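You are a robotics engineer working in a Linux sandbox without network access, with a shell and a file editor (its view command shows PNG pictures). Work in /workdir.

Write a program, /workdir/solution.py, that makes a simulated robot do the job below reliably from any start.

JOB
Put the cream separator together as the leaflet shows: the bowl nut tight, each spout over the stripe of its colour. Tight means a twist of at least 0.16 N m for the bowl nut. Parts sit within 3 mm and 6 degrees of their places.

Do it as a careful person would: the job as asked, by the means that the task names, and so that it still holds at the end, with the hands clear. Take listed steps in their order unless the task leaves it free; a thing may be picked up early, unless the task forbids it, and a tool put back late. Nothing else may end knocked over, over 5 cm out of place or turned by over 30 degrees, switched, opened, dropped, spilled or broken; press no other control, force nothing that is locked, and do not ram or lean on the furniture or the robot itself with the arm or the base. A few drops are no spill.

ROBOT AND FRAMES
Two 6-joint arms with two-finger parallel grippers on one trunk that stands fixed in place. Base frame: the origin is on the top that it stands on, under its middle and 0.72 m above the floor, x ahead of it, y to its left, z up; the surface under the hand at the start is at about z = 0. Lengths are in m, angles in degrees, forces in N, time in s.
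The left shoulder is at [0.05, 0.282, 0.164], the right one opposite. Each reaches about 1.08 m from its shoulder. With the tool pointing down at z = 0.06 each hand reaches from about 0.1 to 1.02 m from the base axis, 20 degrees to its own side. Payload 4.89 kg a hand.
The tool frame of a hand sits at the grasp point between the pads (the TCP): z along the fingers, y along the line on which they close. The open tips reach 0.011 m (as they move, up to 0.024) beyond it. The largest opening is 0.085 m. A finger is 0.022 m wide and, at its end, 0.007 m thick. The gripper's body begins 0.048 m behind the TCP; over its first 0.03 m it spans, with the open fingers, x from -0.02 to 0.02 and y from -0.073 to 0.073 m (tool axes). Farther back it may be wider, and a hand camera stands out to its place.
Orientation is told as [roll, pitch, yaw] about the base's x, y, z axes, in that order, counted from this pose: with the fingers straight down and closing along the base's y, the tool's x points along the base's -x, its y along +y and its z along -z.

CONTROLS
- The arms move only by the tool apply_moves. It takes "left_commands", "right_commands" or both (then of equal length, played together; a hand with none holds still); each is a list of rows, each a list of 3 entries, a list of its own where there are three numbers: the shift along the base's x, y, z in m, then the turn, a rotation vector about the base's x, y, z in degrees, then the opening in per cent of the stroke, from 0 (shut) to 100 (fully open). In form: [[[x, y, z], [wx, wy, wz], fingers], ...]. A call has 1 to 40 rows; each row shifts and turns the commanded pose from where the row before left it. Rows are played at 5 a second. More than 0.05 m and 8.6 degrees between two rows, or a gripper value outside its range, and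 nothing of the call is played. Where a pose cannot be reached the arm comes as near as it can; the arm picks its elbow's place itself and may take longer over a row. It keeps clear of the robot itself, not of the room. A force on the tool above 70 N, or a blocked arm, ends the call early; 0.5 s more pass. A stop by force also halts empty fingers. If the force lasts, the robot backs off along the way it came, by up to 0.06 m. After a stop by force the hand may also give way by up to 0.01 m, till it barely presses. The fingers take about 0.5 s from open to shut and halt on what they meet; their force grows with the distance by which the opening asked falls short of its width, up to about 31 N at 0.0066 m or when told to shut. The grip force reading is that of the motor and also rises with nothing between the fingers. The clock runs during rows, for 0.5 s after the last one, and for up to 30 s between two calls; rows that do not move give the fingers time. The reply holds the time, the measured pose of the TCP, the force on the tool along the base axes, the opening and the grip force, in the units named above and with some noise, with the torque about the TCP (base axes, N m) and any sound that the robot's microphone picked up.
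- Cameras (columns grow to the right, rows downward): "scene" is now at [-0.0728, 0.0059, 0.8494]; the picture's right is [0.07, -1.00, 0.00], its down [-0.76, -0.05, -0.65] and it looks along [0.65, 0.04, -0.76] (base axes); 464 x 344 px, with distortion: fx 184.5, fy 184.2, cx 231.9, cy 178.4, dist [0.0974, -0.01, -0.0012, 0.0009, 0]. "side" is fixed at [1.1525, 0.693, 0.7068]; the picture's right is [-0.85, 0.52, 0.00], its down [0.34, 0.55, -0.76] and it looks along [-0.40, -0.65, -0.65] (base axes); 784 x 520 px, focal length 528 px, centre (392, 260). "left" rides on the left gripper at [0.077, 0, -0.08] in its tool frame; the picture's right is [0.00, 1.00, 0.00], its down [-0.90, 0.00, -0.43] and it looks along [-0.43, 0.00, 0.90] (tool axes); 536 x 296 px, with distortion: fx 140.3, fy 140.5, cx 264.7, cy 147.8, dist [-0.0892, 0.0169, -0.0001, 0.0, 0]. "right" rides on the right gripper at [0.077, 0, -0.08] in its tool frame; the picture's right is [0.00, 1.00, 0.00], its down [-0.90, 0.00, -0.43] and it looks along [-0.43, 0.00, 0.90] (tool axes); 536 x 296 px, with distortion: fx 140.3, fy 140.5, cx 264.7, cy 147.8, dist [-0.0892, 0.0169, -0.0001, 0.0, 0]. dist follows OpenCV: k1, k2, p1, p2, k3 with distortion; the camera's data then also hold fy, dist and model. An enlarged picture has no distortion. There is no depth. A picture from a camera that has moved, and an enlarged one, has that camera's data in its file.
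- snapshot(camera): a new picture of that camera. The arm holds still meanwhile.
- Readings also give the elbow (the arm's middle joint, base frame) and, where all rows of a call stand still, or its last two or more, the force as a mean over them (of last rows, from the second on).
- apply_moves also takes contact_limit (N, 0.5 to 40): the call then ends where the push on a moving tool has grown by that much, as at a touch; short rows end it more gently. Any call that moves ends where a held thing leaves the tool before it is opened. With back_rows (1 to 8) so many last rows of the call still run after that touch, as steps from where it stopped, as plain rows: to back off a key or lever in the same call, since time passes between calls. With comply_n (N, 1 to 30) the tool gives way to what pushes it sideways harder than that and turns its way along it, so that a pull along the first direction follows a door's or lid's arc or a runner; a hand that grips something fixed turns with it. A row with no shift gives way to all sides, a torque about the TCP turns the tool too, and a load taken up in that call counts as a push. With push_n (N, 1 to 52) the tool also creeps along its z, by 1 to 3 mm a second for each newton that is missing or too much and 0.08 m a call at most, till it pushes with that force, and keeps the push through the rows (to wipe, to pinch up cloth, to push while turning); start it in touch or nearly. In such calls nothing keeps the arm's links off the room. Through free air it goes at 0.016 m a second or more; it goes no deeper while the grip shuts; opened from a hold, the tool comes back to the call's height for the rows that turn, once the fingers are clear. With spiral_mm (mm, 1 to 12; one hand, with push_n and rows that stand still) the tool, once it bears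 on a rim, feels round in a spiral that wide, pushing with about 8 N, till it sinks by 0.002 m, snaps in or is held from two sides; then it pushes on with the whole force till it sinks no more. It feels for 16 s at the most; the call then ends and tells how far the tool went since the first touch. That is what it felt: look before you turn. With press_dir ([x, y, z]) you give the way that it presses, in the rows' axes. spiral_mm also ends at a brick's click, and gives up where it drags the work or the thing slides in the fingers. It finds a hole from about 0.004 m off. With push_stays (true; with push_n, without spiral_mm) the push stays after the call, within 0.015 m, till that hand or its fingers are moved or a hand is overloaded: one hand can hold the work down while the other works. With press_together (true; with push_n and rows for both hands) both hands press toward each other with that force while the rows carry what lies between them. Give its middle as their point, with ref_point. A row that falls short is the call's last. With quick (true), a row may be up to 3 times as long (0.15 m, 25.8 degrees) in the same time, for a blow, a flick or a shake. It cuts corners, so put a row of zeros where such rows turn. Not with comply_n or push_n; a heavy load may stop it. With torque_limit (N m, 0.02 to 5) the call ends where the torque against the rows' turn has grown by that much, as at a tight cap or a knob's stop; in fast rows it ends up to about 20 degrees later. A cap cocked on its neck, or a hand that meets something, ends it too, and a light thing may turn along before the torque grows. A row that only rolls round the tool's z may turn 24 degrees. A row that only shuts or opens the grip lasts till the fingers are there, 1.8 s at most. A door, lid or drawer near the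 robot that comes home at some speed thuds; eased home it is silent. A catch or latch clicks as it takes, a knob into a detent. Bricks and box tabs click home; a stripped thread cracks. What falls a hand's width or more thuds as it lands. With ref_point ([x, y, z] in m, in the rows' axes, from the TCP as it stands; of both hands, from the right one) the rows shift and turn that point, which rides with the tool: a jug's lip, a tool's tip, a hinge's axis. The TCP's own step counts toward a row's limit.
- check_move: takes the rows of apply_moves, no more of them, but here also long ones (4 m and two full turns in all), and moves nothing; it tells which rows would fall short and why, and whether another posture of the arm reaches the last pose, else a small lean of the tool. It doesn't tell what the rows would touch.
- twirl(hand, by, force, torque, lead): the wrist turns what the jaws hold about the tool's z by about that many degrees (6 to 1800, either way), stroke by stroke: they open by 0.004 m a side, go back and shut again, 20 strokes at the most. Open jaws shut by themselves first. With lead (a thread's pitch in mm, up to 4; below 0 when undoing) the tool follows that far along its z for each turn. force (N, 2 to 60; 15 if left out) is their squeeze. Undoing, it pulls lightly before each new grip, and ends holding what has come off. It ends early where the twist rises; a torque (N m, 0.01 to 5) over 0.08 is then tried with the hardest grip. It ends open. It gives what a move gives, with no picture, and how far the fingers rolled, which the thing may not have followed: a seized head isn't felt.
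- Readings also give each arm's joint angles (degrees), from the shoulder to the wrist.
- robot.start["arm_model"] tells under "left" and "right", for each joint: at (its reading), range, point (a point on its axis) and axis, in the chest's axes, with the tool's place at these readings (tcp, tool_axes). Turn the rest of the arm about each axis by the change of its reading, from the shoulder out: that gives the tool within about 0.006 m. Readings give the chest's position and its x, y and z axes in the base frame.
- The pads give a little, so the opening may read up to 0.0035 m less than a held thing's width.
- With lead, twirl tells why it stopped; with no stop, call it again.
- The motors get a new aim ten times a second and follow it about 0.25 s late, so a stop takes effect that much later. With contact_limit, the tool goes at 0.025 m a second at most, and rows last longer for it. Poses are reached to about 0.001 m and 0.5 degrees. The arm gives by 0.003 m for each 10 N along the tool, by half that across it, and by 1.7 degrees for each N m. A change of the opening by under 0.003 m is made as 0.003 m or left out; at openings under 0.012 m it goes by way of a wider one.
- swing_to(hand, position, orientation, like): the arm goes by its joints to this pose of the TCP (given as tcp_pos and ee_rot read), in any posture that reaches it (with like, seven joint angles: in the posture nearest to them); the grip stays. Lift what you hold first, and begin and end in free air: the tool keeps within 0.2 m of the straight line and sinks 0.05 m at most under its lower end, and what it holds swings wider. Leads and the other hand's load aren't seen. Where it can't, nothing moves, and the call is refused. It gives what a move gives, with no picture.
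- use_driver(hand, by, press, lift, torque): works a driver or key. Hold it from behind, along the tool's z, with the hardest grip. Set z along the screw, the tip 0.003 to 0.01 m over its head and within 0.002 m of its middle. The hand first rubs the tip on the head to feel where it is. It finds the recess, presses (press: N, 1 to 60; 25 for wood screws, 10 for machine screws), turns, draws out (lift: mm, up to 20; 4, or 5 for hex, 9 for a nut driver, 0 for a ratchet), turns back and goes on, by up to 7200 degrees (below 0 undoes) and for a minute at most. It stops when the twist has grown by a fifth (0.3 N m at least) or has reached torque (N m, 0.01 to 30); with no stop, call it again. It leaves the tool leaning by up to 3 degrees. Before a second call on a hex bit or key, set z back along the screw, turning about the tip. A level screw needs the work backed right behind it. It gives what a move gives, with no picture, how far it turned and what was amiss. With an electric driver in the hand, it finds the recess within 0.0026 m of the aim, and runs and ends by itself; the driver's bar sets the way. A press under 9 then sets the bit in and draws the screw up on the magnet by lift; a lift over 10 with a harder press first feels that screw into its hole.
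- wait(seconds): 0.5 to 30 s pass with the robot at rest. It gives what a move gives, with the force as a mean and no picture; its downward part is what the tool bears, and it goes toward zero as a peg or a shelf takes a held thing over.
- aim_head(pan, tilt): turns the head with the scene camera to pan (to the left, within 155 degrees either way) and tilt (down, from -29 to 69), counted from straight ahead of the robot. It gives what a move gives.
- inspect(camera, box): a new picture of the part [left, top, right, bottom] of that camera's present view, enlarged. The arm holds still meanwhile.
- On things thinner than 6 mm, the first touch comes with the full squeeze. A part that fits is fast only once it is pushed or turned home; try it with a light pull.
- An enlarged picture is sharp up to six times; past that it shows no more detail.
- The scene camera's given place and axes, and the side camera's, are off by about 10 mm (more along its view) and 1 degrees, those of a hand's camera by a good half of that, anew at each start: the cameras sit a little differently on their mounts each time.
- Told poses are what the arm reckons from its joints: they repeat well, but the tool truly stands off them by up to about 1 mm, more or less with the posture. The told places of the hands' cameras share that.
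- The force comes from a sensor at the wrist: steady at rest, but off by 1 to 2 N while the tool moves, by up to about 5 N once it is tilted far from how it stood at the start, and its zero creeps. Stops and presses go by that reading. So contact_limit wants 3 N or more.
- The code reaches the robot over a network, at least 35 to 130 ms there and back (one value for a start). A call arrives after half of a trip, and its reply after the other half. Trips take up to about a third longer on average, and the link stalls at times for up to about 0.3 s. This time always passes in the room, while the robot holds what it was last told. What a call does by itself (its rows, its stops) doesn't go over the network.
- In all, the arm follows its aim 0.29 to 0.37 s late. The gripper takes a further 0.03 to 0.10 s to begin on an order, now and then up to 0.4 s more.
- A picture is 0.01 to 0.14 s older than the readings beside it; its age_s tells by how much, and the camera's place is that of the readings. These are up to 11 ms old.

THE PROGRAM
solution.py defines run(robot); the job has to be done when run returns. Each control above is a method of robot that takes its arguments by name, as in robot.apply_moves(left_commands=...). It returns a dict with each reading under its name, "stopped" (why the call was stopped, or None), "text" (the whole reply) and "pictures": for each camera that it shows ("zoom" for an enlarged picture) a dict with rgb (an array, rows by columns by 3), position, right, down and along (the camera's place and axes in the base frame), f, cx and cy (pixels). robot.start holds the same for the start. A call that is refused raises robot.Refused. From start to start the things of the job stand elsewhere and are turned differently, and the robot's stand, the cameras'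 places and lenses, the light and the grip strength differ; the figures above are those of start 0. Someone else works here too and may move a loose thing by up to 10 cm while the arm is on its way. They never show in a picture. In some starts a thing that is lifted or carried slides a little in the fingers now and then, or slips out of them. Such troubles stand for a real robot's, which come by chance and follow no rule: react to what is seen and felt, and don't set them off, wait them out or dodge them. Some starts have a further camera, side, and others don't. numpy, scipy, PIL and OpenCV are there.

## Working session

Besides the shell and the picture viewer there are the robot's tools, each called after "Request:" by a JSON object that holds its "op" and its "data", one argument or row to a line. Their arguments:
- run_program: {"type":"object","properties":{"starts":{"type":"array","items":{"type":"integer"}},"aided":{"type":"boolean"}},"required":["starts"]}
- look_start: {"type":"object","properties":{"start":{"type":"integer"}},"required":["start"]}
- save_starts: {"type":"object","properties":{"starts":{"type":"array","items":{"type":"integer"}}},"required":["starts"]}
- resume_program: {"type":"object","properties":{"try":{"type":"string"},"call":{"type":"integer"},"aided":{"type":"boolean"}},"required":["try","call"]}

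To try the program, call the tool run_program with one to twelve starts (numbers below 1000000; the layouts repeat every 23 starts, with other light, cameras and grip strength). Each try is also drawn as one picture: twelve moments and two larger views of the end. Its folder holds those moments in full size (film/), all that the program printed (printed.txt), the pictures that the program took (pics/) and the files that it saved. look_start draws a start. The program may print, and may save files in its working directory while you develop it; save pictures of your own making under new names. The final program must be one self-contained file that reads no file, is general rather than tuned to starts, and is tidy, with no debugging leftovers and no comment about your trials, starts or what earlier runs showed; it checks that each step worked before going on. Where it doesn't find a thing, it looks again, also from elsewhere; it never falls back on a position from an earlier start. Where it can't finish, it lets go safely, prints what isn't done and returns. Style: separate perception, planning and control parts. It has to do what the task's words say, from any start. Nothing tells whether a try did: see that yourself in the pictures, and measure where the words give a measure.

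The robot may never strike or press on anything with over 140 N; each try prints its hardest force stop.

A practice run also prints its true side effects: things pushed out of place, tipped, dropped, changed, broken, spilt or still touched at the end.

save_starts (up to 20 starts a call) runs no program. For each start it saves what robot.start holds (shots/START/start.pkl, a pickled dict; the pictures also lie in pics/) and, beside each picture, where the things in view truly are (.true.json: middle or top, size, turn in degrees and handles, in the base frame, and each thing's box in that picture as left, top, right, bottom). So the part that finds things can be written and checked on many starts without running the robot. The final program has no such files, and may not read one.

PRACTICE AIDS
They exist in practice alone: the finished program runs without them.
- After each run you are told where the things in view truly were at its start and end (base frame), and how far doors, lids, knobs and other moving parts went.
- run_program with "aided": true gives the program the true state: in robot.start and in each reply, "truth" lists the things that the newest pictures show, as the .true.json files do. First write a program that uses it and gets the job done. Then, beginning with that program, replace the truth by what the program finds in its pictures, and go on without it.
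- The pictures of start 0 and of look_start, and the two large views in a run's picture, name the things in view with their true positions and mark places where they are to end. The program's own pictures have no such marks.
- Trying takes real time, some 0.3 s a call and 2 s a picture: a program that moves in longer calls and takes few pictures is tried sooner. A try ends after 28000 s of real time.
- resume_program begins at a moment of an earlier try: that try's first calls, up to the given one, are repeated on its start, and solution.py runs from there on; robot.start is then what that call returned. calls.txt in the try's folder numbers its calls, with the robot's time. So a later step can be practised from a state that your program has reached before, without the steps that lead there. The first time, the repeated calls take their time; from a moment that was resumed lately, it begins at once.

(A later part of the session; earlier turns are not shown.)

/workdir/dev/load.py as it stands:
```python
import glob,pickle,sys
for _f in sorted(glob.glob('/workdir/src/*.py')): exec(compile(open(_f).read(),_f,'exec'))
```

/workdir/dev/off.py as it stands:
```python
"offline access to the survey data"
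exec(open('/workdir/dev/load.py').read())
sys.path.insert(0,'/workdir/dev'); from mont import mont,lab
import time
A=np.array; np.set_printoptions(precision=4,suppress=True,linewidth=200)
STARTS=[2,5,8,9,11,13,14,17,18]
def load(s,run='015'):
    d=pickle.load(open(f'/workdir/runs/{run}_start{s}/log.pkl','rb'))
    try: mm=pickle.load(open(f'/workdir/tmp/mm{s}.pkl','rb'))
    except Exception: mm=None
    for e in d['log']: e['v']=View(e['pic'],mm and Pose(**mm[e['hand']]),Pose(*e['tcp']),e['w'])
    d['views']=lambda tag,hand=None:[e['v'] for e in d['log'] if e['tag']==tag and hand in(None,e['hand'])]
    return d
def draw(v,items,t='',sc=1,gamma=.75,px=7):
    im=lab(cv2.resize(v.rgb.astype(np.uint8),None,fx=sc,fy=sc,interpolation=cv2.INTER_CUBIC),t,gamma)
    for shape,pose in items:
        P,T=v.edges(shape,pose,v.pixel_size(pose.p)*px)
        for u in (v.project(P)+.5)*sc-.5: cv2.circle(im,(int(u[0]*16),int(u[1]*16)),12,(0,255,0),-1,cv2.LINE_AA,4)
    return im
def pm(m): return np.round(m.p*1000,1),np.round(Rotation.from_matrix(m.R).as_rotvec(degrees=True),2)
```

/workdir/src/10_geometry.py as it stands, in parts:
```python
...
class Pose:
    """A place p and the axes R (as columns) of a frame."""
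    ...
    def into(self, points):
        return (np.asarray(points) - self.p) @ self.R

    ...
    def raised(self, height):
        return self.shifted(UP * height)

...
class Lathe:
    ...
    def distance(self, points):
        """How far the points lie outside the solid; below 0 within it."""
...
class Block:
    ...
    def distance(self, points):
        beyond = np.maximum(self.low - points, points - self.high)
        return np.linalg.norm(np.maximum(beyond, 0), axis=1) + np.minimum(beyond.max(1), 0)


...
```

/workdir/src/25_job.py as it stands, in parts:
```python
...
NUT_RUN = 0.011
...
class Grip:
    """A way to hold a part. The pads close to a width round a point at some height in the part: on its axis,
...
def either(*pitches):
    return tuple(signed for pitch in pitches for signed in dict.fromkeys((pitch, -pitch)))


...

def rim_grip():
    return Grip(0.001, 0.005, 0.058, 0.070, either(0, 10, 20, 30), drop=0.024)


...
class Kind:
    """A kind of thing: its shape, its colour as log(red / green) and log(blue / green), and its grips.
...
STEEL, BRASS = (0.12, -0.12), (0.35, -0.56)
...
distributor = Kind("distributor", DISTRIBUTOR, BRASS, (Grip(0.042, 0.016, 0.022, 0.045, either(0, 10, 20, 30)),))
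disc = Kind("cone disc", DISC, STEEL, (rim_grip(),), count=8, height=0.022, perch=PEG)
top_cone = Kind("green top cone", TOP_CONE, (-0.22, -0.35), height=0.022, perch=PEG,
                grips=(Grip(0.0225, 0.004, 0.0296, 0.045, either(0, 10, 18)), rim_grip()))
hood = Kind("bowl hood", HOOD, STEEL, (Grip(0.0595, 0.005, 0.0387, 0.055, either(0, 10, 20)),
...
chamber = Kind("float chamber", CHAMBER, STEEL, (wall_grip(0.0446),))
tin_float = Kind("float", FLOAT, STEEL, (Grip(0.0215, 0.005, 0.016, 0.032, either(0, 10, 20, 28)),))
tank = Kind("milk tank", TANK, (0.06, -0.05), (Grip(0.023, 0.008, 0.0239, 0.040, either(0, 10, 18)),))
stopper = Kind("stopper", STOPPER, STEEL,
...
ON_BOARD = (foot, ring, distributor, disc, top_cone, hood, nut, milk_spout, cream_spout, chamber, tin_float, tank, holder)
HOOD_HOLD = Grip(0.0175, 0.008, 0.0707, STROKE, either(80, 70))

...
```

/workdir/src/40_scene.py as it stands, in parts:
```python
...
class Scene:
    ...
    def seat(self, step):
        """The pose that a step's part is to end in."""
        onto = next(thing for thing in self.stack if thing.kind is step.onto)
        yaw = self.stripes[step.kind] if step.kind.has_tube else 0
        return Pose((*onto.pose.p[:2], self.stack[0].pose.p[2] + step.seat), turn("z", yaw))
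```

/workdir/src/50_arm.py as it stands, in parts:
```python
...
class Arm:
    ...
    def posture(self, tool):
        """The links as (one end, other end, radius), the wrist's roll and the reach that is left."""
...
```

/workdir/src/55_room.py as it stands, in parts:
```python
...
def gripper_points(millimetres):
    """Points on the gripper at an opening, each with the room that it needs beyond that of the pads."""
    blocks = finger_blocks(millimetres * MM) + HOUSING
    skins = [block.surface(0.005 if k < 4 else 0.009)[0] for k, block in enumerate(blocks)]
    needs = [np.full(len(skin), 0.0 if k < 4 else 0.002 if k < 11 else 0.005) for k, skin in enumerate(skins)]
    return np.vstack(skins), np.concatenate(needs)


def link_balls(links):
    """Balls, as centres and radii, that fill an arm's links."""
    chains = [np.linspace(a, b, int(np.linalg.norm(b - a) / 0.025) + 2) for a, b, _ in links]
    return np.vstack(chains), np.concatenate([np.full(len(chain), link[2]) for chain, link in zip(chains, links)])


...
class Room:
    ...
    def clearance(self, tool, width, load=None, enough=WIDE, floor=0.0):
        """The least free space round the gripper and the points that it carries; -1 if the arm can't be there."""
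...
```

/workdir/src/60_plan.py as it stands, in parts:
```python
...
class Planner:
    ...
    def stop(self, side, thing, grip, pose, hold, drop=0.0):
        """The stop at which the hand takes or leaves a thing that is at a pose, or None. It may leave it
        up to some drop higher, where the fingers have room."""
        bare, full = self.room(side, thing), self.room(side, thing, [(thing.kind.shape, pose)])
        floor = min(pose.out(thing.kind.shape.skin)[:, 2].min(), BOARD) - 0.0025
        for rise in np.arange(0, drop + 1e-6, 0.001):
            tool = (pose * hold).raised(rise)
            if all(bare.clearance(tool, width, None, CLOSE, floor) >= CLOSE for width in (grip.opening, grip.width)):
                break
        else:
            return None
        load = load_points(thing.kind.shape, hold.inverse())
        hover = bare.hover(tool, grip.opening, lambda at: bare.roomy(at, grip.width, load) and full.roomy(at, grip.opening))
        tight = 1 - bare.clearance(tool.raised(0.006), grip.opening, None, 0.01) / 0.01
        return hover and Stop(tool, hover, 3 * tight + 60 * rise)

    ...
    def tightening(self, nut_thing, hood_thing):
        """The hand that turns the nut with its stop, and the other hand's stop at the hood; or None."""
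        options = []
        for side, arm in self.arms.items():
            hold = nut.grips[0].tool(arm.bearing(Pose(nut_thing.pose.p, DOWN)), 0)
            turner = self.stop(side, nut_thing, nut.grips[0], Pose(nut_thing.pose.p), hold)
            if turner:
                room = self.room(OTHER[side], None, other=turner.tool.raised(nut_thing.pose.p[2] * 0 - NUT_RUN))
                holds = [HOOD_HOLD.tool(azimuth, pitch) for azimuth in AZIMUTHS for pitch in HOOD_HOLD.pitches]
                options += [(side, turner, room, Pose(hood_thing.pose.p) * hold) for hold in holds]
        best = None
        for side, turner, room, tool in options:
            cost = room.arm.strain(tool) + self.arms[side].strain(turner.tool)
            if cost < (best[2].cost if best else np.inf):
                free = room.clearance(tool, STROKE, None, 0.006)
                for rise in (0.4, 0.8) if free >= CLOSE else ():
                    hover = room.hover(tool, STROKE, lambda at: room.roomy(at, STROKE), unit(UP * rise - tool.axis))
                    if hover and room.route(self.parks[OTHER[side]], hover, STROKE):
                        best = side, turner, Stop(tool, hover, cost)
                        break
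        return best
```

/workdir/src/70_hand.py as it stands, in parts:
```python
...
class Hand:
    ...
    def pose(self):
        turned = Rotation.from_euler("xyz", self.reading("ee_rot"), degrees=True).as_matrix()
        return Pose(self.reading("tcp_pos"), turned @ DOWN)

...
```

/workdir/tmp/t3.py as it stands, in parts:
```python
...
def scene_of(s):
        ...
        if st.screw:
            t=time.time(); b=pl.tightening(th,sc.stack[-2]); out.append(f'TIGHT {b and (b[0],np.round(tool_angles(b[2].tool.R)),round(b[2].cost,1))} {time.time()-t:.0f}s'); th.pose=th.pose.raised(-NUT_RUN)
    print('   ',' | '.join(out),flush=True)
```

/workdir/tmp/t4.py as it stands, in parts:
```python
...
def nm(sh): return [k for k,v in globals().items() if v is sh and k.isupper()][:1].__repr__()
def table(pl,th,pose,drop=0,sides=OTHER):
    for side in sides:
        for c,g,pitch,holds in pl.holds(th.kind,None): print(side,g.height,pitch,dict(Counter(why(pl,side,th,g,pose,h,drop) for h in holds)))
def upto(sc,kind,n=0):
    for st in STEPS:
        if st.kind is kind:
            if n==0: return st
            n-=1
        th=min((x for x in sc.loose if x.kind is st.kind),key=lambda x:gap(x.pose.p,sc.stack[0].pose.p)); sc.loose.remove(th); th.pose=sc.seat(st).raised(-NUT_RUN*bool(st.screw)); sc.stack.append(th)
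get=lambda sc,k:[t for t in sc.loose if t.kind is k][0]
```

```bash
cd /workdir && python3 - <<'E'
import re
p='src/25_job.py'; s=open(p).read()
s=s.replace('HOOD_HOLD = Grip(0.0175, 0.008, 0.0707, STROKE, either(80, 70))','HOOD_HOLD = Grip(0.0175, 0.008, 0.0707, STROKE, (75, 79))')
s=s.replace('''def rim_grip():
    return Grip(0.001, 0.005, 0.058, 0.070, either(0, 10, 20, 30), drop=0.024)
''','''RIM_GRIPS = (Grip(0.001, 0.005, 0.058, 0.070, either(0, 10, 20, 30), drop=0.024),
             Grip(0.001, 0.005, 0.058, 0.070, either(42, 50), aside=0.005, drop=0.024))
''')
s=s.replace('(rim_grip(),), count=8','RIM_GRIPS, count=8').replace('either(0, 10, 18)), rim_grip()))','either(0, 10, 18)), *RIM_GRIPS))')
s=s.replace('''tin_float = Kind("float", FLOAT, STEEL, (Grip(0.0215, 0.005, 0.016, 0.032, either(0, 10, 20, 28)),))''',
'''tin_float = Kind("float", FLOAT, STEEL, (Grip(0.0215, 0.005, 0.016, 0.032, either(0, 10, 20, 28)),
                                         Grip(0.0215, 0.005, 0.016, 0.032, either(42), aside=0.005)))''')
open(p,'w').write(s)
p='src/60_plan.py'; s=open(p).read()
s=s.replace('nut_thing.pose.p[2] * 0 - NUT_RUN','-NUT_RUN')
s=s.replace('''        for rise in np.arange(0, drop + 1e-6, 0.001):
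            tool = (pose * hold).raised(rise)
            if all(bare.clearance(tool, width, None, CLOSE, floor) >= CLOSE for width in (grip.opening, grip.width)):
                break
        else:
            return None
''','''        for rise in np.arange(0, drop + 1e-6, 0.002):
            tool = (pose * hold).raised(rise)
            if all(bare.clearance(tool, width, None, CLOSE, floor) >= CLOSE for width in (grip.opening, grip.width)):
                break
        else:
            return None
''')
s=s.replace('3 * tight + 60 * rise','2 * tight + 20 * rise')
open(p,'w').write(s)
E
(python3 tmp/t3.py 2 5 8 9 11 > tmp/o1.txt &  python3 tmp/t3.py 13 14 17 18 > tmp/o2.txt; wait); cat tmp/o1.txt tmp/o2.txt
```

```text
start 2 [ 0.721 -0.111  0.01 ] parks [True, True]
    foot r y15>15 p-0 c0.0,0.0 0s | ring r y75>105 p-48 c0.6,1.7 2s | distributor r y15>15 p-0 c0.0,0.0 0s | disc r y0>0 p0 c0.0,1.0 7s | disc r y0>0 p10 c0.0,0.9 5s | disc r y0>0 p-0 c0.0,0.8 5s | disc r y0>0 p-0 c0.0,0.8 5s | disc r y0>0 p20 c0.0,0.3 2s | disc r y-75>-60 p20 c0.0,0.2 2s | disc r y-60>-60 p20 c0.0,0.2 1s | disc r y120>105 p-42 c0.2,0.2 1s | cone r y0>0 p0 c0.0,0.0 1s | hood r y0>0 p0 c0.0,0.0 1s | nut r y15>15 p0 c0.0,0.0 0s | TIGHT ('right', array([-30.,  79.,   0.]), np.float64(0.0)) 1s | spout r y120>30 p-20 c0.0,0.7 8s | spout l y-30>-30 p20 c0.0,0.0 1s | chamber l y75>60 p-20 c0.0,0.0 0s | float l y-45>-45 p28 c0.0,0.0 0s | tank l y-30>-30 p10 c0.0,0.0 0s | stopper l y22>0 p-37>45 c0.0,0.0 1s
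start 5 [ 0.722 -0.061  0.01 ] parks [True, True]
    foot r y15>15 p0 c0.0,0.0 0s | ring r y75>105 p-48 c0.6,1.7 2s | distributor r y15>15 p10 c0.0,0.0 0s | disc r y15>15 p-0 c0.0,1.0 7s | disc r y15>15 p10 c0.0,0.9 5s | disc r y0>0 p0 c0.0,0.8 6s | disc r y0>0 p0 c0.0,0.8 6s | disc r y0>0 p0 c0.0,0.6 3s | disc r y0>0 p0 c0.0,0.4 3s | disc r y0>0 p-0 c0.0,0.1 1s | disc r y0>0 p0 c0.0,0.1 1s | cone r y15>15 p0 c0.0,0.0 1s | hood r y0>0 p0 c0.0,0.0 1s | nut r y15>15 p0 c0.0,0.0 0s | TIGHT ('right', array([-30.,  79.,   0.]), np.float64(0.0)) 0s | spout r y75>-15 p-10 c0.0,0.6 8s | spout l y-104>75 p-20 c0.0,0.0 0s | chamber l y75>60 p-20 c0.0,0.0 0s | float r y75>75 p20 c0.0,0.0 0s | tank l y-15>-15 p10 c0.0,0.0 0s | stopper l y41>30 p-30>45 c0.0,0.0 1s
start 8 [ 0.721 -0.06   0.01 ] parks [True, True]
    foot r y15>15 p-0 c0.0,0.0 0s | ring r y75>105 p-48 c0.6,1.7 2s | distributor r y15>15 p0 c0.0,0.0 0s | disc r y15>15 p-0 c0.0,1.0 7s | disc r y15>15 p10 c0.0,0.9 6s | disc r y0>0 p0 c0.0,0.8 6s | disc r y0>0 p-0 c0.0,0.8 5s | disc r y0>0 p0 c0.0,0.6 3s | disc r y0>0 p0 c0.0,0.4 3s | disc r y0>0 p-0 c0.0,0.1 1s | disc r y0>0 p0 c0.0,0.1 1s | cone r y15>15 p0 c0.0,0.0 1s | hood r y15>15 p0 c0.0,0.0 1s | nut r y75>75 p-0 c0.0,0.0 0s | TIGHT ('right', array([-30.,  79.,   0.]), np.float64(0.0)) 0s | spout r y75>-15 p-10 c0.0,0.6 8s | spout l y96>45 p-20 c0.0,0.0 1s | chamber l y75>60 p-20 c0.0,0.0 0s | float l y-45>-45 p20 c0.0,0.0 0s | tank l y-15>-15 p10 c0.0,0.0 0s | stopper RELAY l y-84>0 p22>19 c0.9,0.0 then l y0>75 p39>-45 c0.0,0.0 3s
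start 9 [ 0.77  -0.209  0.01 ] parks [True, True]
    foot r y0>0 p0 c0.0,0.0 0s | ring r y-90>-90 p-48 c0.0,1.7 4s | distributor r y-0>0 p10 c0.0,0.0 0s | disc r y0>0 p-0 c0.0,1.0 6s | disc r y-0>0 p10 c0.0,0.9 3s | disc r y0>0 p-0 c0.0,0.8 6s | disc r y0>0 p-0 c0.0,0.8 6s | disc r y-0>0 p10 c0.0,0.5 2s | disc r y-15>-15 p-0 c0.0,0.4 3s | disc r y0>0 p-0 c0.0,0.1 1s | disc r y-0>0 p20 c0.0,0.2 1s | cone r y0>0 p-0 c0.0,0.0 1s | hood r y0>0 p-0 c0.0,0.0 1s | nut r y135>90 p0 c0.0,0.0 0s | TIGHT ('right', array([-30.,  79.,   0.]), np.float64(0.0)) 0s | spout r y59>-45 p-10 c0.0,0.6 6s | spout RELAY l y-89>90 p-20 c0.0,0.0 then r y-30>-30 p-20 c0.0,0.0 2s | chamber r y45>45 p20 c0.0,0.0 0s | float NONE 1s | tank r y15>15 p10 c0.0,0.0 0s | stopper r y92>60 p-32>45 c0.0,0.0 1s
start 11 [ 0.721 -0.11   0.01 ] parks [True, True]
    foot r y15>15 p0 c0.0,0.0 0s | ring NONE 2s | distributor r y15>15 p-0 c0.0,0.0 0s | disc r y0>0 p0 c0.0,1.0 7s | disc r y0>0 p10 c0.0,0.9 5s | disc r y0>0 p-0 c0.0,0.8 5s | disc r y0>0 p-0 c0.0,0.8 5s | disc r y0>0 p20 c0.0,0.3 2s | disc r y-75>-60 p20 c0.0,0.2 2s | disc r y-45>-45 p20 c0.0,0.2 1s | disc r y-75>-45 p42 c0.1,0.2 1s | cone r y0>0 p-0 c0.0,0.0 1s | hood r y0>0 p0 c0.0,0.0 1s | nut r y15>15 p-0 c0.0,0.0 0s | TIGHT ('right', array([-30.,  79.,   0.]), np.float64(0.0)) 1s | spout r y-27>75 p-10 c0.0,0.6 6s | spout l y60>60 p-20 c0.0,0.0 0s | chamber l y75>60 p-20 c0.0,0.0 0s | float l y-45>-45 p28 c0.0,0.0 0s | tank l y-30>-30 p10 c0.0,0.0 0s | stopper l y-121>-90 p-33>55 c0.0,0.0 1s
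start 13 [ 0.72  -0.009  0.01 ] parks [True, True]
    foot r y15>15 p0 c0.0,0.0 0s | ring r y-90>-75 p-48 c0.0,1.7 5s | distributor r y15>15 p-0 c0.0,0.0 0s | disc r y15>15 p-0 c0.0,1.0 7s | disc r y15>15 p10 c0.0,0.9 5s | disc r y15>15 p-0 c0.0,0.8 6s | disc r y15>15 p0 c0.0,0.8 6s | disc r y15>15 p10 c0.0,0.5 5s | disc r y0>0 p-0 c0.0,0.4 3s | disc r y0>0 p-0 c0.0,0.1 1s | disc r y15>15 p0 c0.0,0.1 1s | cone r y15>15 p-0 c0.0,0.0 1s | hood r y15>15 p0 c0.0,0.0 1s | nut l y-45>-30 p-0 c0.0,0.0 0s | TIGHT ('right', array([-30.,  79.,   0.]), np.float64(0.0)) 1s | spout l y29>-60 p-10 c0.0,0.6 8s | spout l y34>45 p-10 c0.0,0.0 0s | chamber l y75>60 p-20 c0.0,0.0 0s | float l y-45>-45 p20 c0.0,0.0 0s | tank l y0>0 p-0 c0.0,0.0 0s | stopper l y-60>-60 p45 c0.0,0.0 1s
start 14 [ 0.719 -0.109  0.01 ] parks [True, True]
    foot r y15>15 p0 c0.0,0.0 0s | ring r y75>105 p-48 c0.6,1.7 2s | distributor r y15>15 p-0 c0.0,0.0 0s | disc r y0>0 p-0 c0.0,1.0 7s | disc r y0>0 p10 c0.0,0.9 4s | disc r y0>0 p-0 c0.0,0.8 5s | disc r y0>0 p-0 c0.0,0.8 5s | disc r y-15>-15 p20 c0.0,0.3 1s | disc r y-75>-60 p20 c0.0,0.2 1s | disc r y-60>-60 p20 c0.0,0.2 1s | disc NONE 2s | cone r y0>0 p-0 c0.0,0.0 1s | hood r y0>0 p-0 c0.0,0.0 1s | nut r y15>15 p-0 c0.0,0.0 0s | TIGHT None 0s | spout l y-56>45 p-20 c0.0,0.7 6s | spout l y-16>-15 p20 c0.0,0.0 0s | chamber l y75>60 p-20 c0.0,0.0 0s | float l y-45>-45 p28 c0.0,0.0 0s | tank l y-15>-15 p10 c0.0,0.0 0s | stopper r y37>45 p-26>45 c0.0,0.0 1s
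start 17 [ 0.721 -0.16   0.01 ] parks [True, True]
    foot r y0>0 p0 c0.0,0.0 0s | ring r y75>90 p-48 c0.6,1.7 2s | distributor r y0>0 p-0 c0.0,0.0 0s | disc r y0>0 p-0 c0.0,1.0 7s | disc r y0>0 p0 c0.0,0.9 5s | disc r y0>0 p-0 c0.0,0.8 5s | disc r y0>0 p-0 c0.0,0.8 5s | disc r y-15>-15 p20 c0.0,0.3 1s | disc r y-75>-60 p20 c0.0,0.2 1s | disc r y-60>-60 p20 c0.0,0.2 1s | disc r y-75>-60 p42 c0.1,0.2 1s | cone r y0>0 p-0 c0.0,0.0 1s | hood r y0>0 p0 c0.0,0.0 1s | nut r y75>75 p-0 c0.0,0.0 0s | TIGHT ('right', array([-30.,  79.,   0.]), np.float64(0.0)) 0s | spout r y60>-30 p-20 c0.0,0.7 8s | spout l y49>60 p-20 c0.0,0.0 0s | chamber l y90>75 p-20 c0.0,0.0 0s | float r y90>75 p28 c0.0,0.0 0s | tank r y30>30 p10 c0.0,0.0 0s | stopper r y128>75 p-51>45 c0.3,0.0 2s
start 18 [ 0.77 -0.21  0.01] parks [True, True]
    foot r y0>0 p0 c0.0,0.0 0s | ring r y-90>-90 p-48 c0.0,1.7 4s | distributor r y0>0 p-0 c0.0,0.0 0s | disc r y0>0 p-0 c0.0,1.0 6s | disc r y-0>0 p10 c0.0,0.9 3s | disc r y0>0 p-0 c0.0,0.8 5s | disc r y0>0 p0 c0.0,0.8 5s | disc r y0>0 p10 c0.0,0.5 2s | disc r y-15>-15 p-0 c0.0,0.4 3s | disc r y0>0 p-0 c0.0,0.1 2s | disc r y-0>0 p20 c0.0,0.2 1s | cone r y0>0 p-0 c0.0,0.0 1s | hood r y0>0 p-0 c0.0,0.0 1s | nut r y30>30 p-0 c0.0,0.0 0s | TIGHT None 0s | spout r y119>30 p-20 c0.0,0.7 6s | spout l y-55>-60 p20 c0.0,0.0 1s | chamber r y45>45 p20 c0.0,0.0 0s | float NONE 1s | tank r y15>15 p-0 c0.0,0.0 0s | stopper NONE 4s
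```

```bash
cd /workdir && cat > tmp/t5.py <<'E'
exec(open('/workdir/tmp/t4.py').read())
sc,pl=scene_of(11); st=upto(sc,ring); th=get(sc,ring); print('ring pick'); table(pl,th,th.pose,0,['right']); print('ring place'); table(pl,th,sc.seat(st),.012,['right'])
sc,pl=scene_of(14); st=upto(sc,disc,7); th=get(sc,disc); print('disc'); table(pl,th,th.pose,0,['right'])
sc,pl=scene_of(9); st=upto(sc,tin_float); th=get(sc,tin_float); print('float',th.pose.p); table(pl,th,th.pose,0)
E
python3 tmp/t5.py | cut -c1-330
```

```text
ring pick
right -0.0015 48 {"link:['LEAFLET']": 9, "link:['DASHER_BLADES']": 6, 'reach': 4, "grip:['PEG']:-6:need5": 1, "grip:['PEG']:-11:need5": 1, "grip:['PEG']:1:need5": 1, "grip:['HOOD']:-6:need5": 2}
right -0.0015 48 {"link:['LEAFLET']": 9, "link:['DASHER_BLADES']": 5, 'reach': 5, "grip:['PEG']:-14:need5": 1, "grip:['PEG']:-1:need5": 1, "grip:['RAILS']:-1:need0": 1, "grip:['HOOD']:-6:need5": 2}
right -0.0015 -48 {"link:['DASHER_BLADES']": 10, "grip:['RAILS']:-1:need0": 3, "grip:['HOOD']:-6:need5": 2, "link:['LEAFLET']": 7, 'reach': 2}
right -0.0015 -48 {"link:['DASHER_BLADES']": 10, "grip:['RAILS']:-2:need0": 2, "grip:['HOOD']:-3:need5": 1, "grip:['HOOD']:-6:need5": 2, "link:['LEAFLET']": 6, 'reach': 3}
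right 0.0007 48 {"link:['LEAFLET']": 9, "link:['DASHER_BLADES']": 6, 'reach': 4, "grip:['PEG']:-6:need5": 1, "grip:['PEG']:-11:need5": 1, "grip:['PEG']:2:need5": 1, "grip:['HOOD']:-6:need5": 2}
right 0.0007 48 {"link:['LEAFLET']": 9, "link:['DASHER_BLADES']": 5, 'reach': 5, "grip:['PEG']:-14:need5": 1, "grip:['PEG']:-1:need5": 1, "grip:['RAILS']:1:need0": 1, "grip:['HOOD']:-6:need5": 2}
right 0.0007 -48 {"link:['DASHER_BLADES']": 9, "grip:['RAILS']:1:need0": 4, "grip:['HOOD']:-6:need5": 2, "link:['LEAFLET']": 7, 'reach': 2}
right 0.0007 -48 {"link:['DASHER_BLADES']": 10, "grip:['RAILS']:1:need0": 2, "grip:['HOOD']:-2:need5": 1, "grip:['HOOD']:-6:need5": 2, "link:['LEAFLET']": 6, 'reach': 3}
ring place
right -0.0015 48 {"link:['LEAFLET']": 3, 'hover/floor': 1, 'ok': 13, 'reach': 7}
right -0.0015 48 {"link:['LEAFLET']": 3, 'ok': 14, 'reach': 7}
right -0.0015 -48 {'reach': 10, 'ok': 13, "link:['LEAFLET']": 1}
right -0.0015 -48 {'reach': 10, 'ok': 13, 'hover/floor': 1}
right 0.0007 48 {"link:['LEAFLET']": 3, 'hover/floor': 1, 'ok': 13, 'reach': 7}
right 0.0007 48 {"link:['LEAFLET']": 3, 'ok': 14, 'reach': 7}
right 0.0007 -48 {'reach': 10, 'ok': 13, "link:['LEAFLET']": 1}
right 0.0007 -48 {'reach': 10, 'ok': 13, 'hover/floor': 1}
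disc
right 0.001 0 {"link:['LEAFLET']": 21, 'reach': 3}
right 0.001 10 {"link:['DASHER_BLADES']": 9, "link:['LEAFLET']": 12, 'reach': 3}
right 0.001 -10 {"link:['LEAFLET']": 15, "link:['DASHER_BLADES']": 6, 'reach': 3}
right 0.001 20 {"link:['DASHER_BLADES']": 10, "link:['LEAFLET']": 6, 'reach': 8}
right 0.001 -20 {'reach': 11, "link:['LEAFLET']": 6, "link:['DASHER_BLADES']": 7}
right 0.001 30 {"link:['DASHER_BLADES']": 10, "link:['LEAFLET']": 4, 'reach': 10}
right 0.001 -30 {'reach': 13, "link:['LEAFLET']": 4, "link:['DASHER_BLADES']": 7}
right 0.001 42 {"link:['DASHER_BLADES']": 10, "link:['LEAFLET']": 4, 'reach': 10}
right 0.001 -42 {'reach': 13, "link:['LEAFLET']": 4, "link:['DASHER_BLADES']": 7}
right 0.001 50 {"link:['DASHER_BLADES']": 4, "link:['LEAFLET']": 5, 'reach': 11, "grip:['PEG']:-1:need2": 1, "link:['HOOD']": 3}
right 0.001 -50 {'reach': 14, "link:['LEAFLET']": 5, "grip:['PEG']:-1:need2": 1, "link:['HOOD']": 1, "link:['DASHER_BLADES']": 3}
float [ 0.9562 -0.1516  0.01  ]
left 0.0215 0 {'reach': 24}
left 0.0215 10 {'reach': 24}
left 0.0215 -10 {'reach': 24}
left 0.0215 20 {'reach': 24}
left 0.0215 -20 {'reach': 24}
left 0.0215 28 {'reach': 24}
left 0.0215 -28 {'reach': 24}
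left 0.0215 42 {'reach': 23, "link:['CREAM_SPOUT']": 1}
left 0.0215 -42 {'reach': 24}
right 0.0215 0 {'reach': 24}
right 0.0215 10 {"link:['LEAFLET']": 7, 'reach': 17}
right 0.0215 -10 {'reach': 19, "link:['LEAFLET']": 5}
right 0.0215 20 {"link:['CREAM_SPOUT']": 3, "link:['CHAMBER']": 4, "link:['LEAFLET']": 2, 'reach': 15}
right 0.0215 -20 {'reach': 17, "link:['LEAFLET']": 2, "link:['CHAMBER']": 4, "link:['CREAM_SPOUT']": 1}
right 0.0215 28 {"link:['FOOT']": 6, "link:['CREAM_SPOUT']": 1, "link:['CHAMBER']": 1, "link:['LEAFLET']": 2, 'reach': 14}
right 0.0215 -28 {'reach': 16, "link:['LEAFLET']": 2, "link:['FOOT']": 4, "link:['CREAM_SPOUT']": 1, "link:['CHAMBER']": 1}
right 0.0215 42 {"link:['FOOT']": 5, "link:['HOOD']": 1, "link:['MILK_SPOUT']": 2, "link:['LEAFLET']": 3, 'reach': 13}
right 0.0215 -42 {'reach': 15, "link:['LEAFLET']": 3, "link:['FOOT']": 3, "link:['HOOD']": 1, "link:['MILK_SPOUT']": 2}
```

```bash
cd /workdir && cat > tmp/t5.py <<'E'
exec(open('/workdir/tmp/t4.py').read())
def margins(pl,side,th,grip,pose,hold):
    room=pl.room(side,th); tool=pose*hold; links,roll,spare=room.arm.posture(tool)
    if spare<SPARE_REACH or abs(roll)>165: return None
    c,r=link_balls(links); m={}
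    for sh,p in room.solids:
        d=(sh.distance(p.into(c))-r-.004).min()
        if d<.012: m['L'+nm(sh)[2:6]]=min(d,m.get('L'+nm(sh)[2:6],1))
    if min(m.values(),default=1)<-.006: return None
    P,N=gripper_points(round(grip.opening/MM)); P=tool.out(P)
    for sh,p in room.solids:
        if np.linalg.norm(p.p-tool.p)<.3:
            d=(sh.distance(p.into(P))-N).min()-CLOSE
            if d<.012: m['g'+nm(sh)[2:6]]=min(d,m.get('g'+nm(sh)[2:6],1))
    return min(m.values(),default=.012),round(spare,3),{k:round(v*1000,1) for k,v in m.items()}
def best(pl,side,th,grip,pitches,n=6):
    out=[]
    for pitch in pitches:
        for wall in ((1,-1) if grip.radius else (1,)):
            o=[]
            for az in range(0,360,3):
                m=margins(pl,side,th,grip,th.pose,grip.tool(az,pitch,wall))
                if m: o.append((round(m[0]*1000,1),az,pitch,wall,m[1:]))
            out+=sorted(o,key=lambda x:-x[0])[:1]
    for o in sorted(out,key=lambda x:-x[0])[:n]: print('  ',str(o).replace('np.float64',''))
for s in (14,17):
    sc,pl=scene_of(s); st=upto(sc,disc,7); th=get(sc,disc); print('disc',s); best(pl,'right',th,disc.grips[1],(25,30,35,40,45,50,55,60,-35,-45,-55))
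for s in (11,17):
    sc,pl=scene_of(s); st=upto(sc,ring); th=get(sc,ring); print('ring',s); best(pl,'right',th,ring.grips[1],(40,44,48,54,60,-40,-44,-48,-54,-60),8)
E
python3 tmp/t5.py | cut -c1-330
```

```text
disc 14
   ((0.0), 123, -45, 1, ((0.147), {'LDASH': (0.0), "gPEG'": (0.8)}))
   ((-0.4), 294, 40, 1, ((0.122), {'LDASH': (-0.4), "gPEG'": (2.2)}))
   ((-0.4), 288, 45, 1, ((0.111), {'LLEAF': (3.0), 'LDASH': (-0.4), "gPEG'": (-0.3)}))
   ((-1.2), 300, 35, 1, ((0.13), {'LDASH': (-1.2), "gPEG'": (-0.9)}))
   ((-1.2), 120, -35, 1, ((0.13), {'LDASH': (-1.2), "gPEG'": (5.5)}))
   ((-2.3), 303, 30, 1, ((0.127), {'LDASH': (-2.3), "gPEG'": (9.9)}))
disc 17
   ((0.9), 291, 40, 1, ((0.116), {'LDASH': (0.9), "gPEG'": (2.2)}))
   ((0.6), 126, -45, 1, ((0.153), {'LDASH': (0.6), "gPEG'": (3.0)}))
   ((0.4), 285, 45, 1, ((0.105), {'LLEAF': (3.0), 'LDASH': (0.4), "gPEG'": (1.3)}))
   ((-0.3), 294, 35, 1, ((0.117), {'LDASH': (-0.3), "gPEG'": (4.7)}))
   ((-0.3), 114, -35, 1, ((0.117), {'LDASH': (-0.3), "gPEG'": (4.7)}))
   ((-1.8), 294, 30, 1, ((0.11), {'LDASH': (-1.8), "gPEG'": (7.0)}))
ring 11
   ((4.8), 93, -40, 1, ((0.368), {'LLEAF': (10.9), 'gRAIL': (7.6), 'gHOOD': (4.8)}))
   ((2.1), 75, -40, -1, ((0.25), {'gRAIL': (2.1), "gPEG'": (8.1), 'gDISC': (6.7), 'gHOOD': (5.6)}))
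   ((1.9), 75, -44, -1, ((0.245), {'gRAIL': (2.4), "gPEG'": (6.5), 'gDISC': (4.9), 'gHOOD': (1.9)}))
   ((1.3), 93, -44, 1, ((0.367), {'LLEAF': (8.7), 'gRAIL': (8.2), 'gHOOD': (1.3)}))
   ((0.2), 252, 40, 1, ((0.241), {"gPEG'": (3.4), 'gRAIL': (1.1), 'gDISC': (0.2), 'gHOOD': (0.3)}))
   ((0.1), 72, -48, -1, ((0.229), {"gPEG'": (4.0), 'gRAIL': (1.1), 'gDISC': (2.7), 'gHOOD': (0.1)}))
   ((-0.6), 276, 40, -1, ((0.376), {'LLEAF': (3.7), 'gRAIL': (6.1), 'gHOOD': (-0.6)}))
   ((-1.3), 210, 44, 1, ((0.135), {'LDASH': (-0.9), 'gRAIL': (-1.3), 'gDISC': (9.7)}))
ring 17
   ((4.1), 81, -40, -1, ((0.271), {'gRAIL': (5.0), "gPEG'": (10.6), 'gDISC': (8.2), 'gHOOD': (4.1)}))
   ((3.8), 78, -44, -1, ((0.259), {'gRAIL': (3.8), "gPEG'": (7.8), 'gDISC': (5.6), 'gHOOD': (4.4)}))
   ((2.7), 75, -48, -1, ((0.246), {'gRAIL': (2.7), "gPEG'": (5.0), 'gDISC': (3.0), 'gHOOD': (3.0)}))
   ((2.1), 255, 40, 1, ((0.254), {'gRAIL': (2.1), "gPEG'": (7.5), 'gDISC': (4.7), 'gHOOD': (6.0)}))
   ((0.5), 99, -40, 1, ((0.388), {'LLEAF': (0.5), 'gRAIL': (5.0), 'gHOOD': (3.9)}))
   ((-0.8), 255, 44, 1, ((0.25), {'gRAIL': (2.4), "gPEG'": (3.1), 'gDISC': (-0.8), 'gHOOD': (3.9)}))
   ((-1.3), 228, 40, -1, ((0.229), {'gRAIL': (-1.3), "gPEG'": (5.4), 'gDISC': (1.6), 'gHOOD': (3.6)}))
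   ((-1.3), 213, 48, 1, ((0.125), {'LDASH': (-1.1), 'gRAIL': (-1.3), 'gDISC': (4.4)}))
```

```bash
cd /workdir && ls runs; cat runs/016_start*/printed.txt; cat > tmp/t5.py <<'E'
exec(open('/workdir/dev/off.py').read())
ims=[]
for s in (2,14,17,9):
    d=load(s); v=d['views']('dasher')[0]; B=A(d['B'])
    ims.append(draw(v,[(DASHER,Pose(B*[1,1,0]+[-.515,-.17,0])),(DASHER_BLADES,Pose(B*[1,1,0]+[-.515,-.17,0]))],str(s),1.5,.6))
cv2.imwrite('tmp/a.png',np.vstack([np.hstack(ims[:2]),np.hstack(ims[2:])])[...,::-1])
E
python3 tmp/t5.py
```

```text
002_start0
003_start0
004_start0
005_start0
006_start0
007_start0
008_start0
009_start0
010_start0
011_start0
012_start0
013_start1
013_start12
013_start4
013_start7
014_start4
015_start11
015_start13
015_start14
015_start17
015_start18
015_start2
015_start5
015_start8
015_start9
016_start17
016_start4
0.45 contact [-17.9  -5.7] along 0.1114 side 0.1298  on something, up to 41 N
0.62 contact [-20.   20.3] along 0.1068 side 0.1336  on something, up to 55 N
0.75 contact [-19.9  39.2] along 0.1068 side 0.1336  on something, up to 47 N
0.87 contact [-15.9  50. ] along 0.1159 side 0.1258  on something, up to 43 N
0.95 contact [-12.7  59.7] along 0.1223 side 0.1196  on something, up to 80 N
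0.45 contact [-13.1  -5.7] along 0.1107 side 0.1694  on something, up to 10 N
0.62 contact [-15.   20.3] along 0.1048 side 0.1731  on something, up to 17 N
0.75 contact [-14.6  39.1] along 0.1048 side 0.1731  on something, up to 71 N
0.87 contact [-11.8  49.7] along 0.1137 side 0.1674  on something, up to 82 N
0.95 contact [-6.  59.7] along 0.1306 side 0.1546  on something, up to 12 N
```

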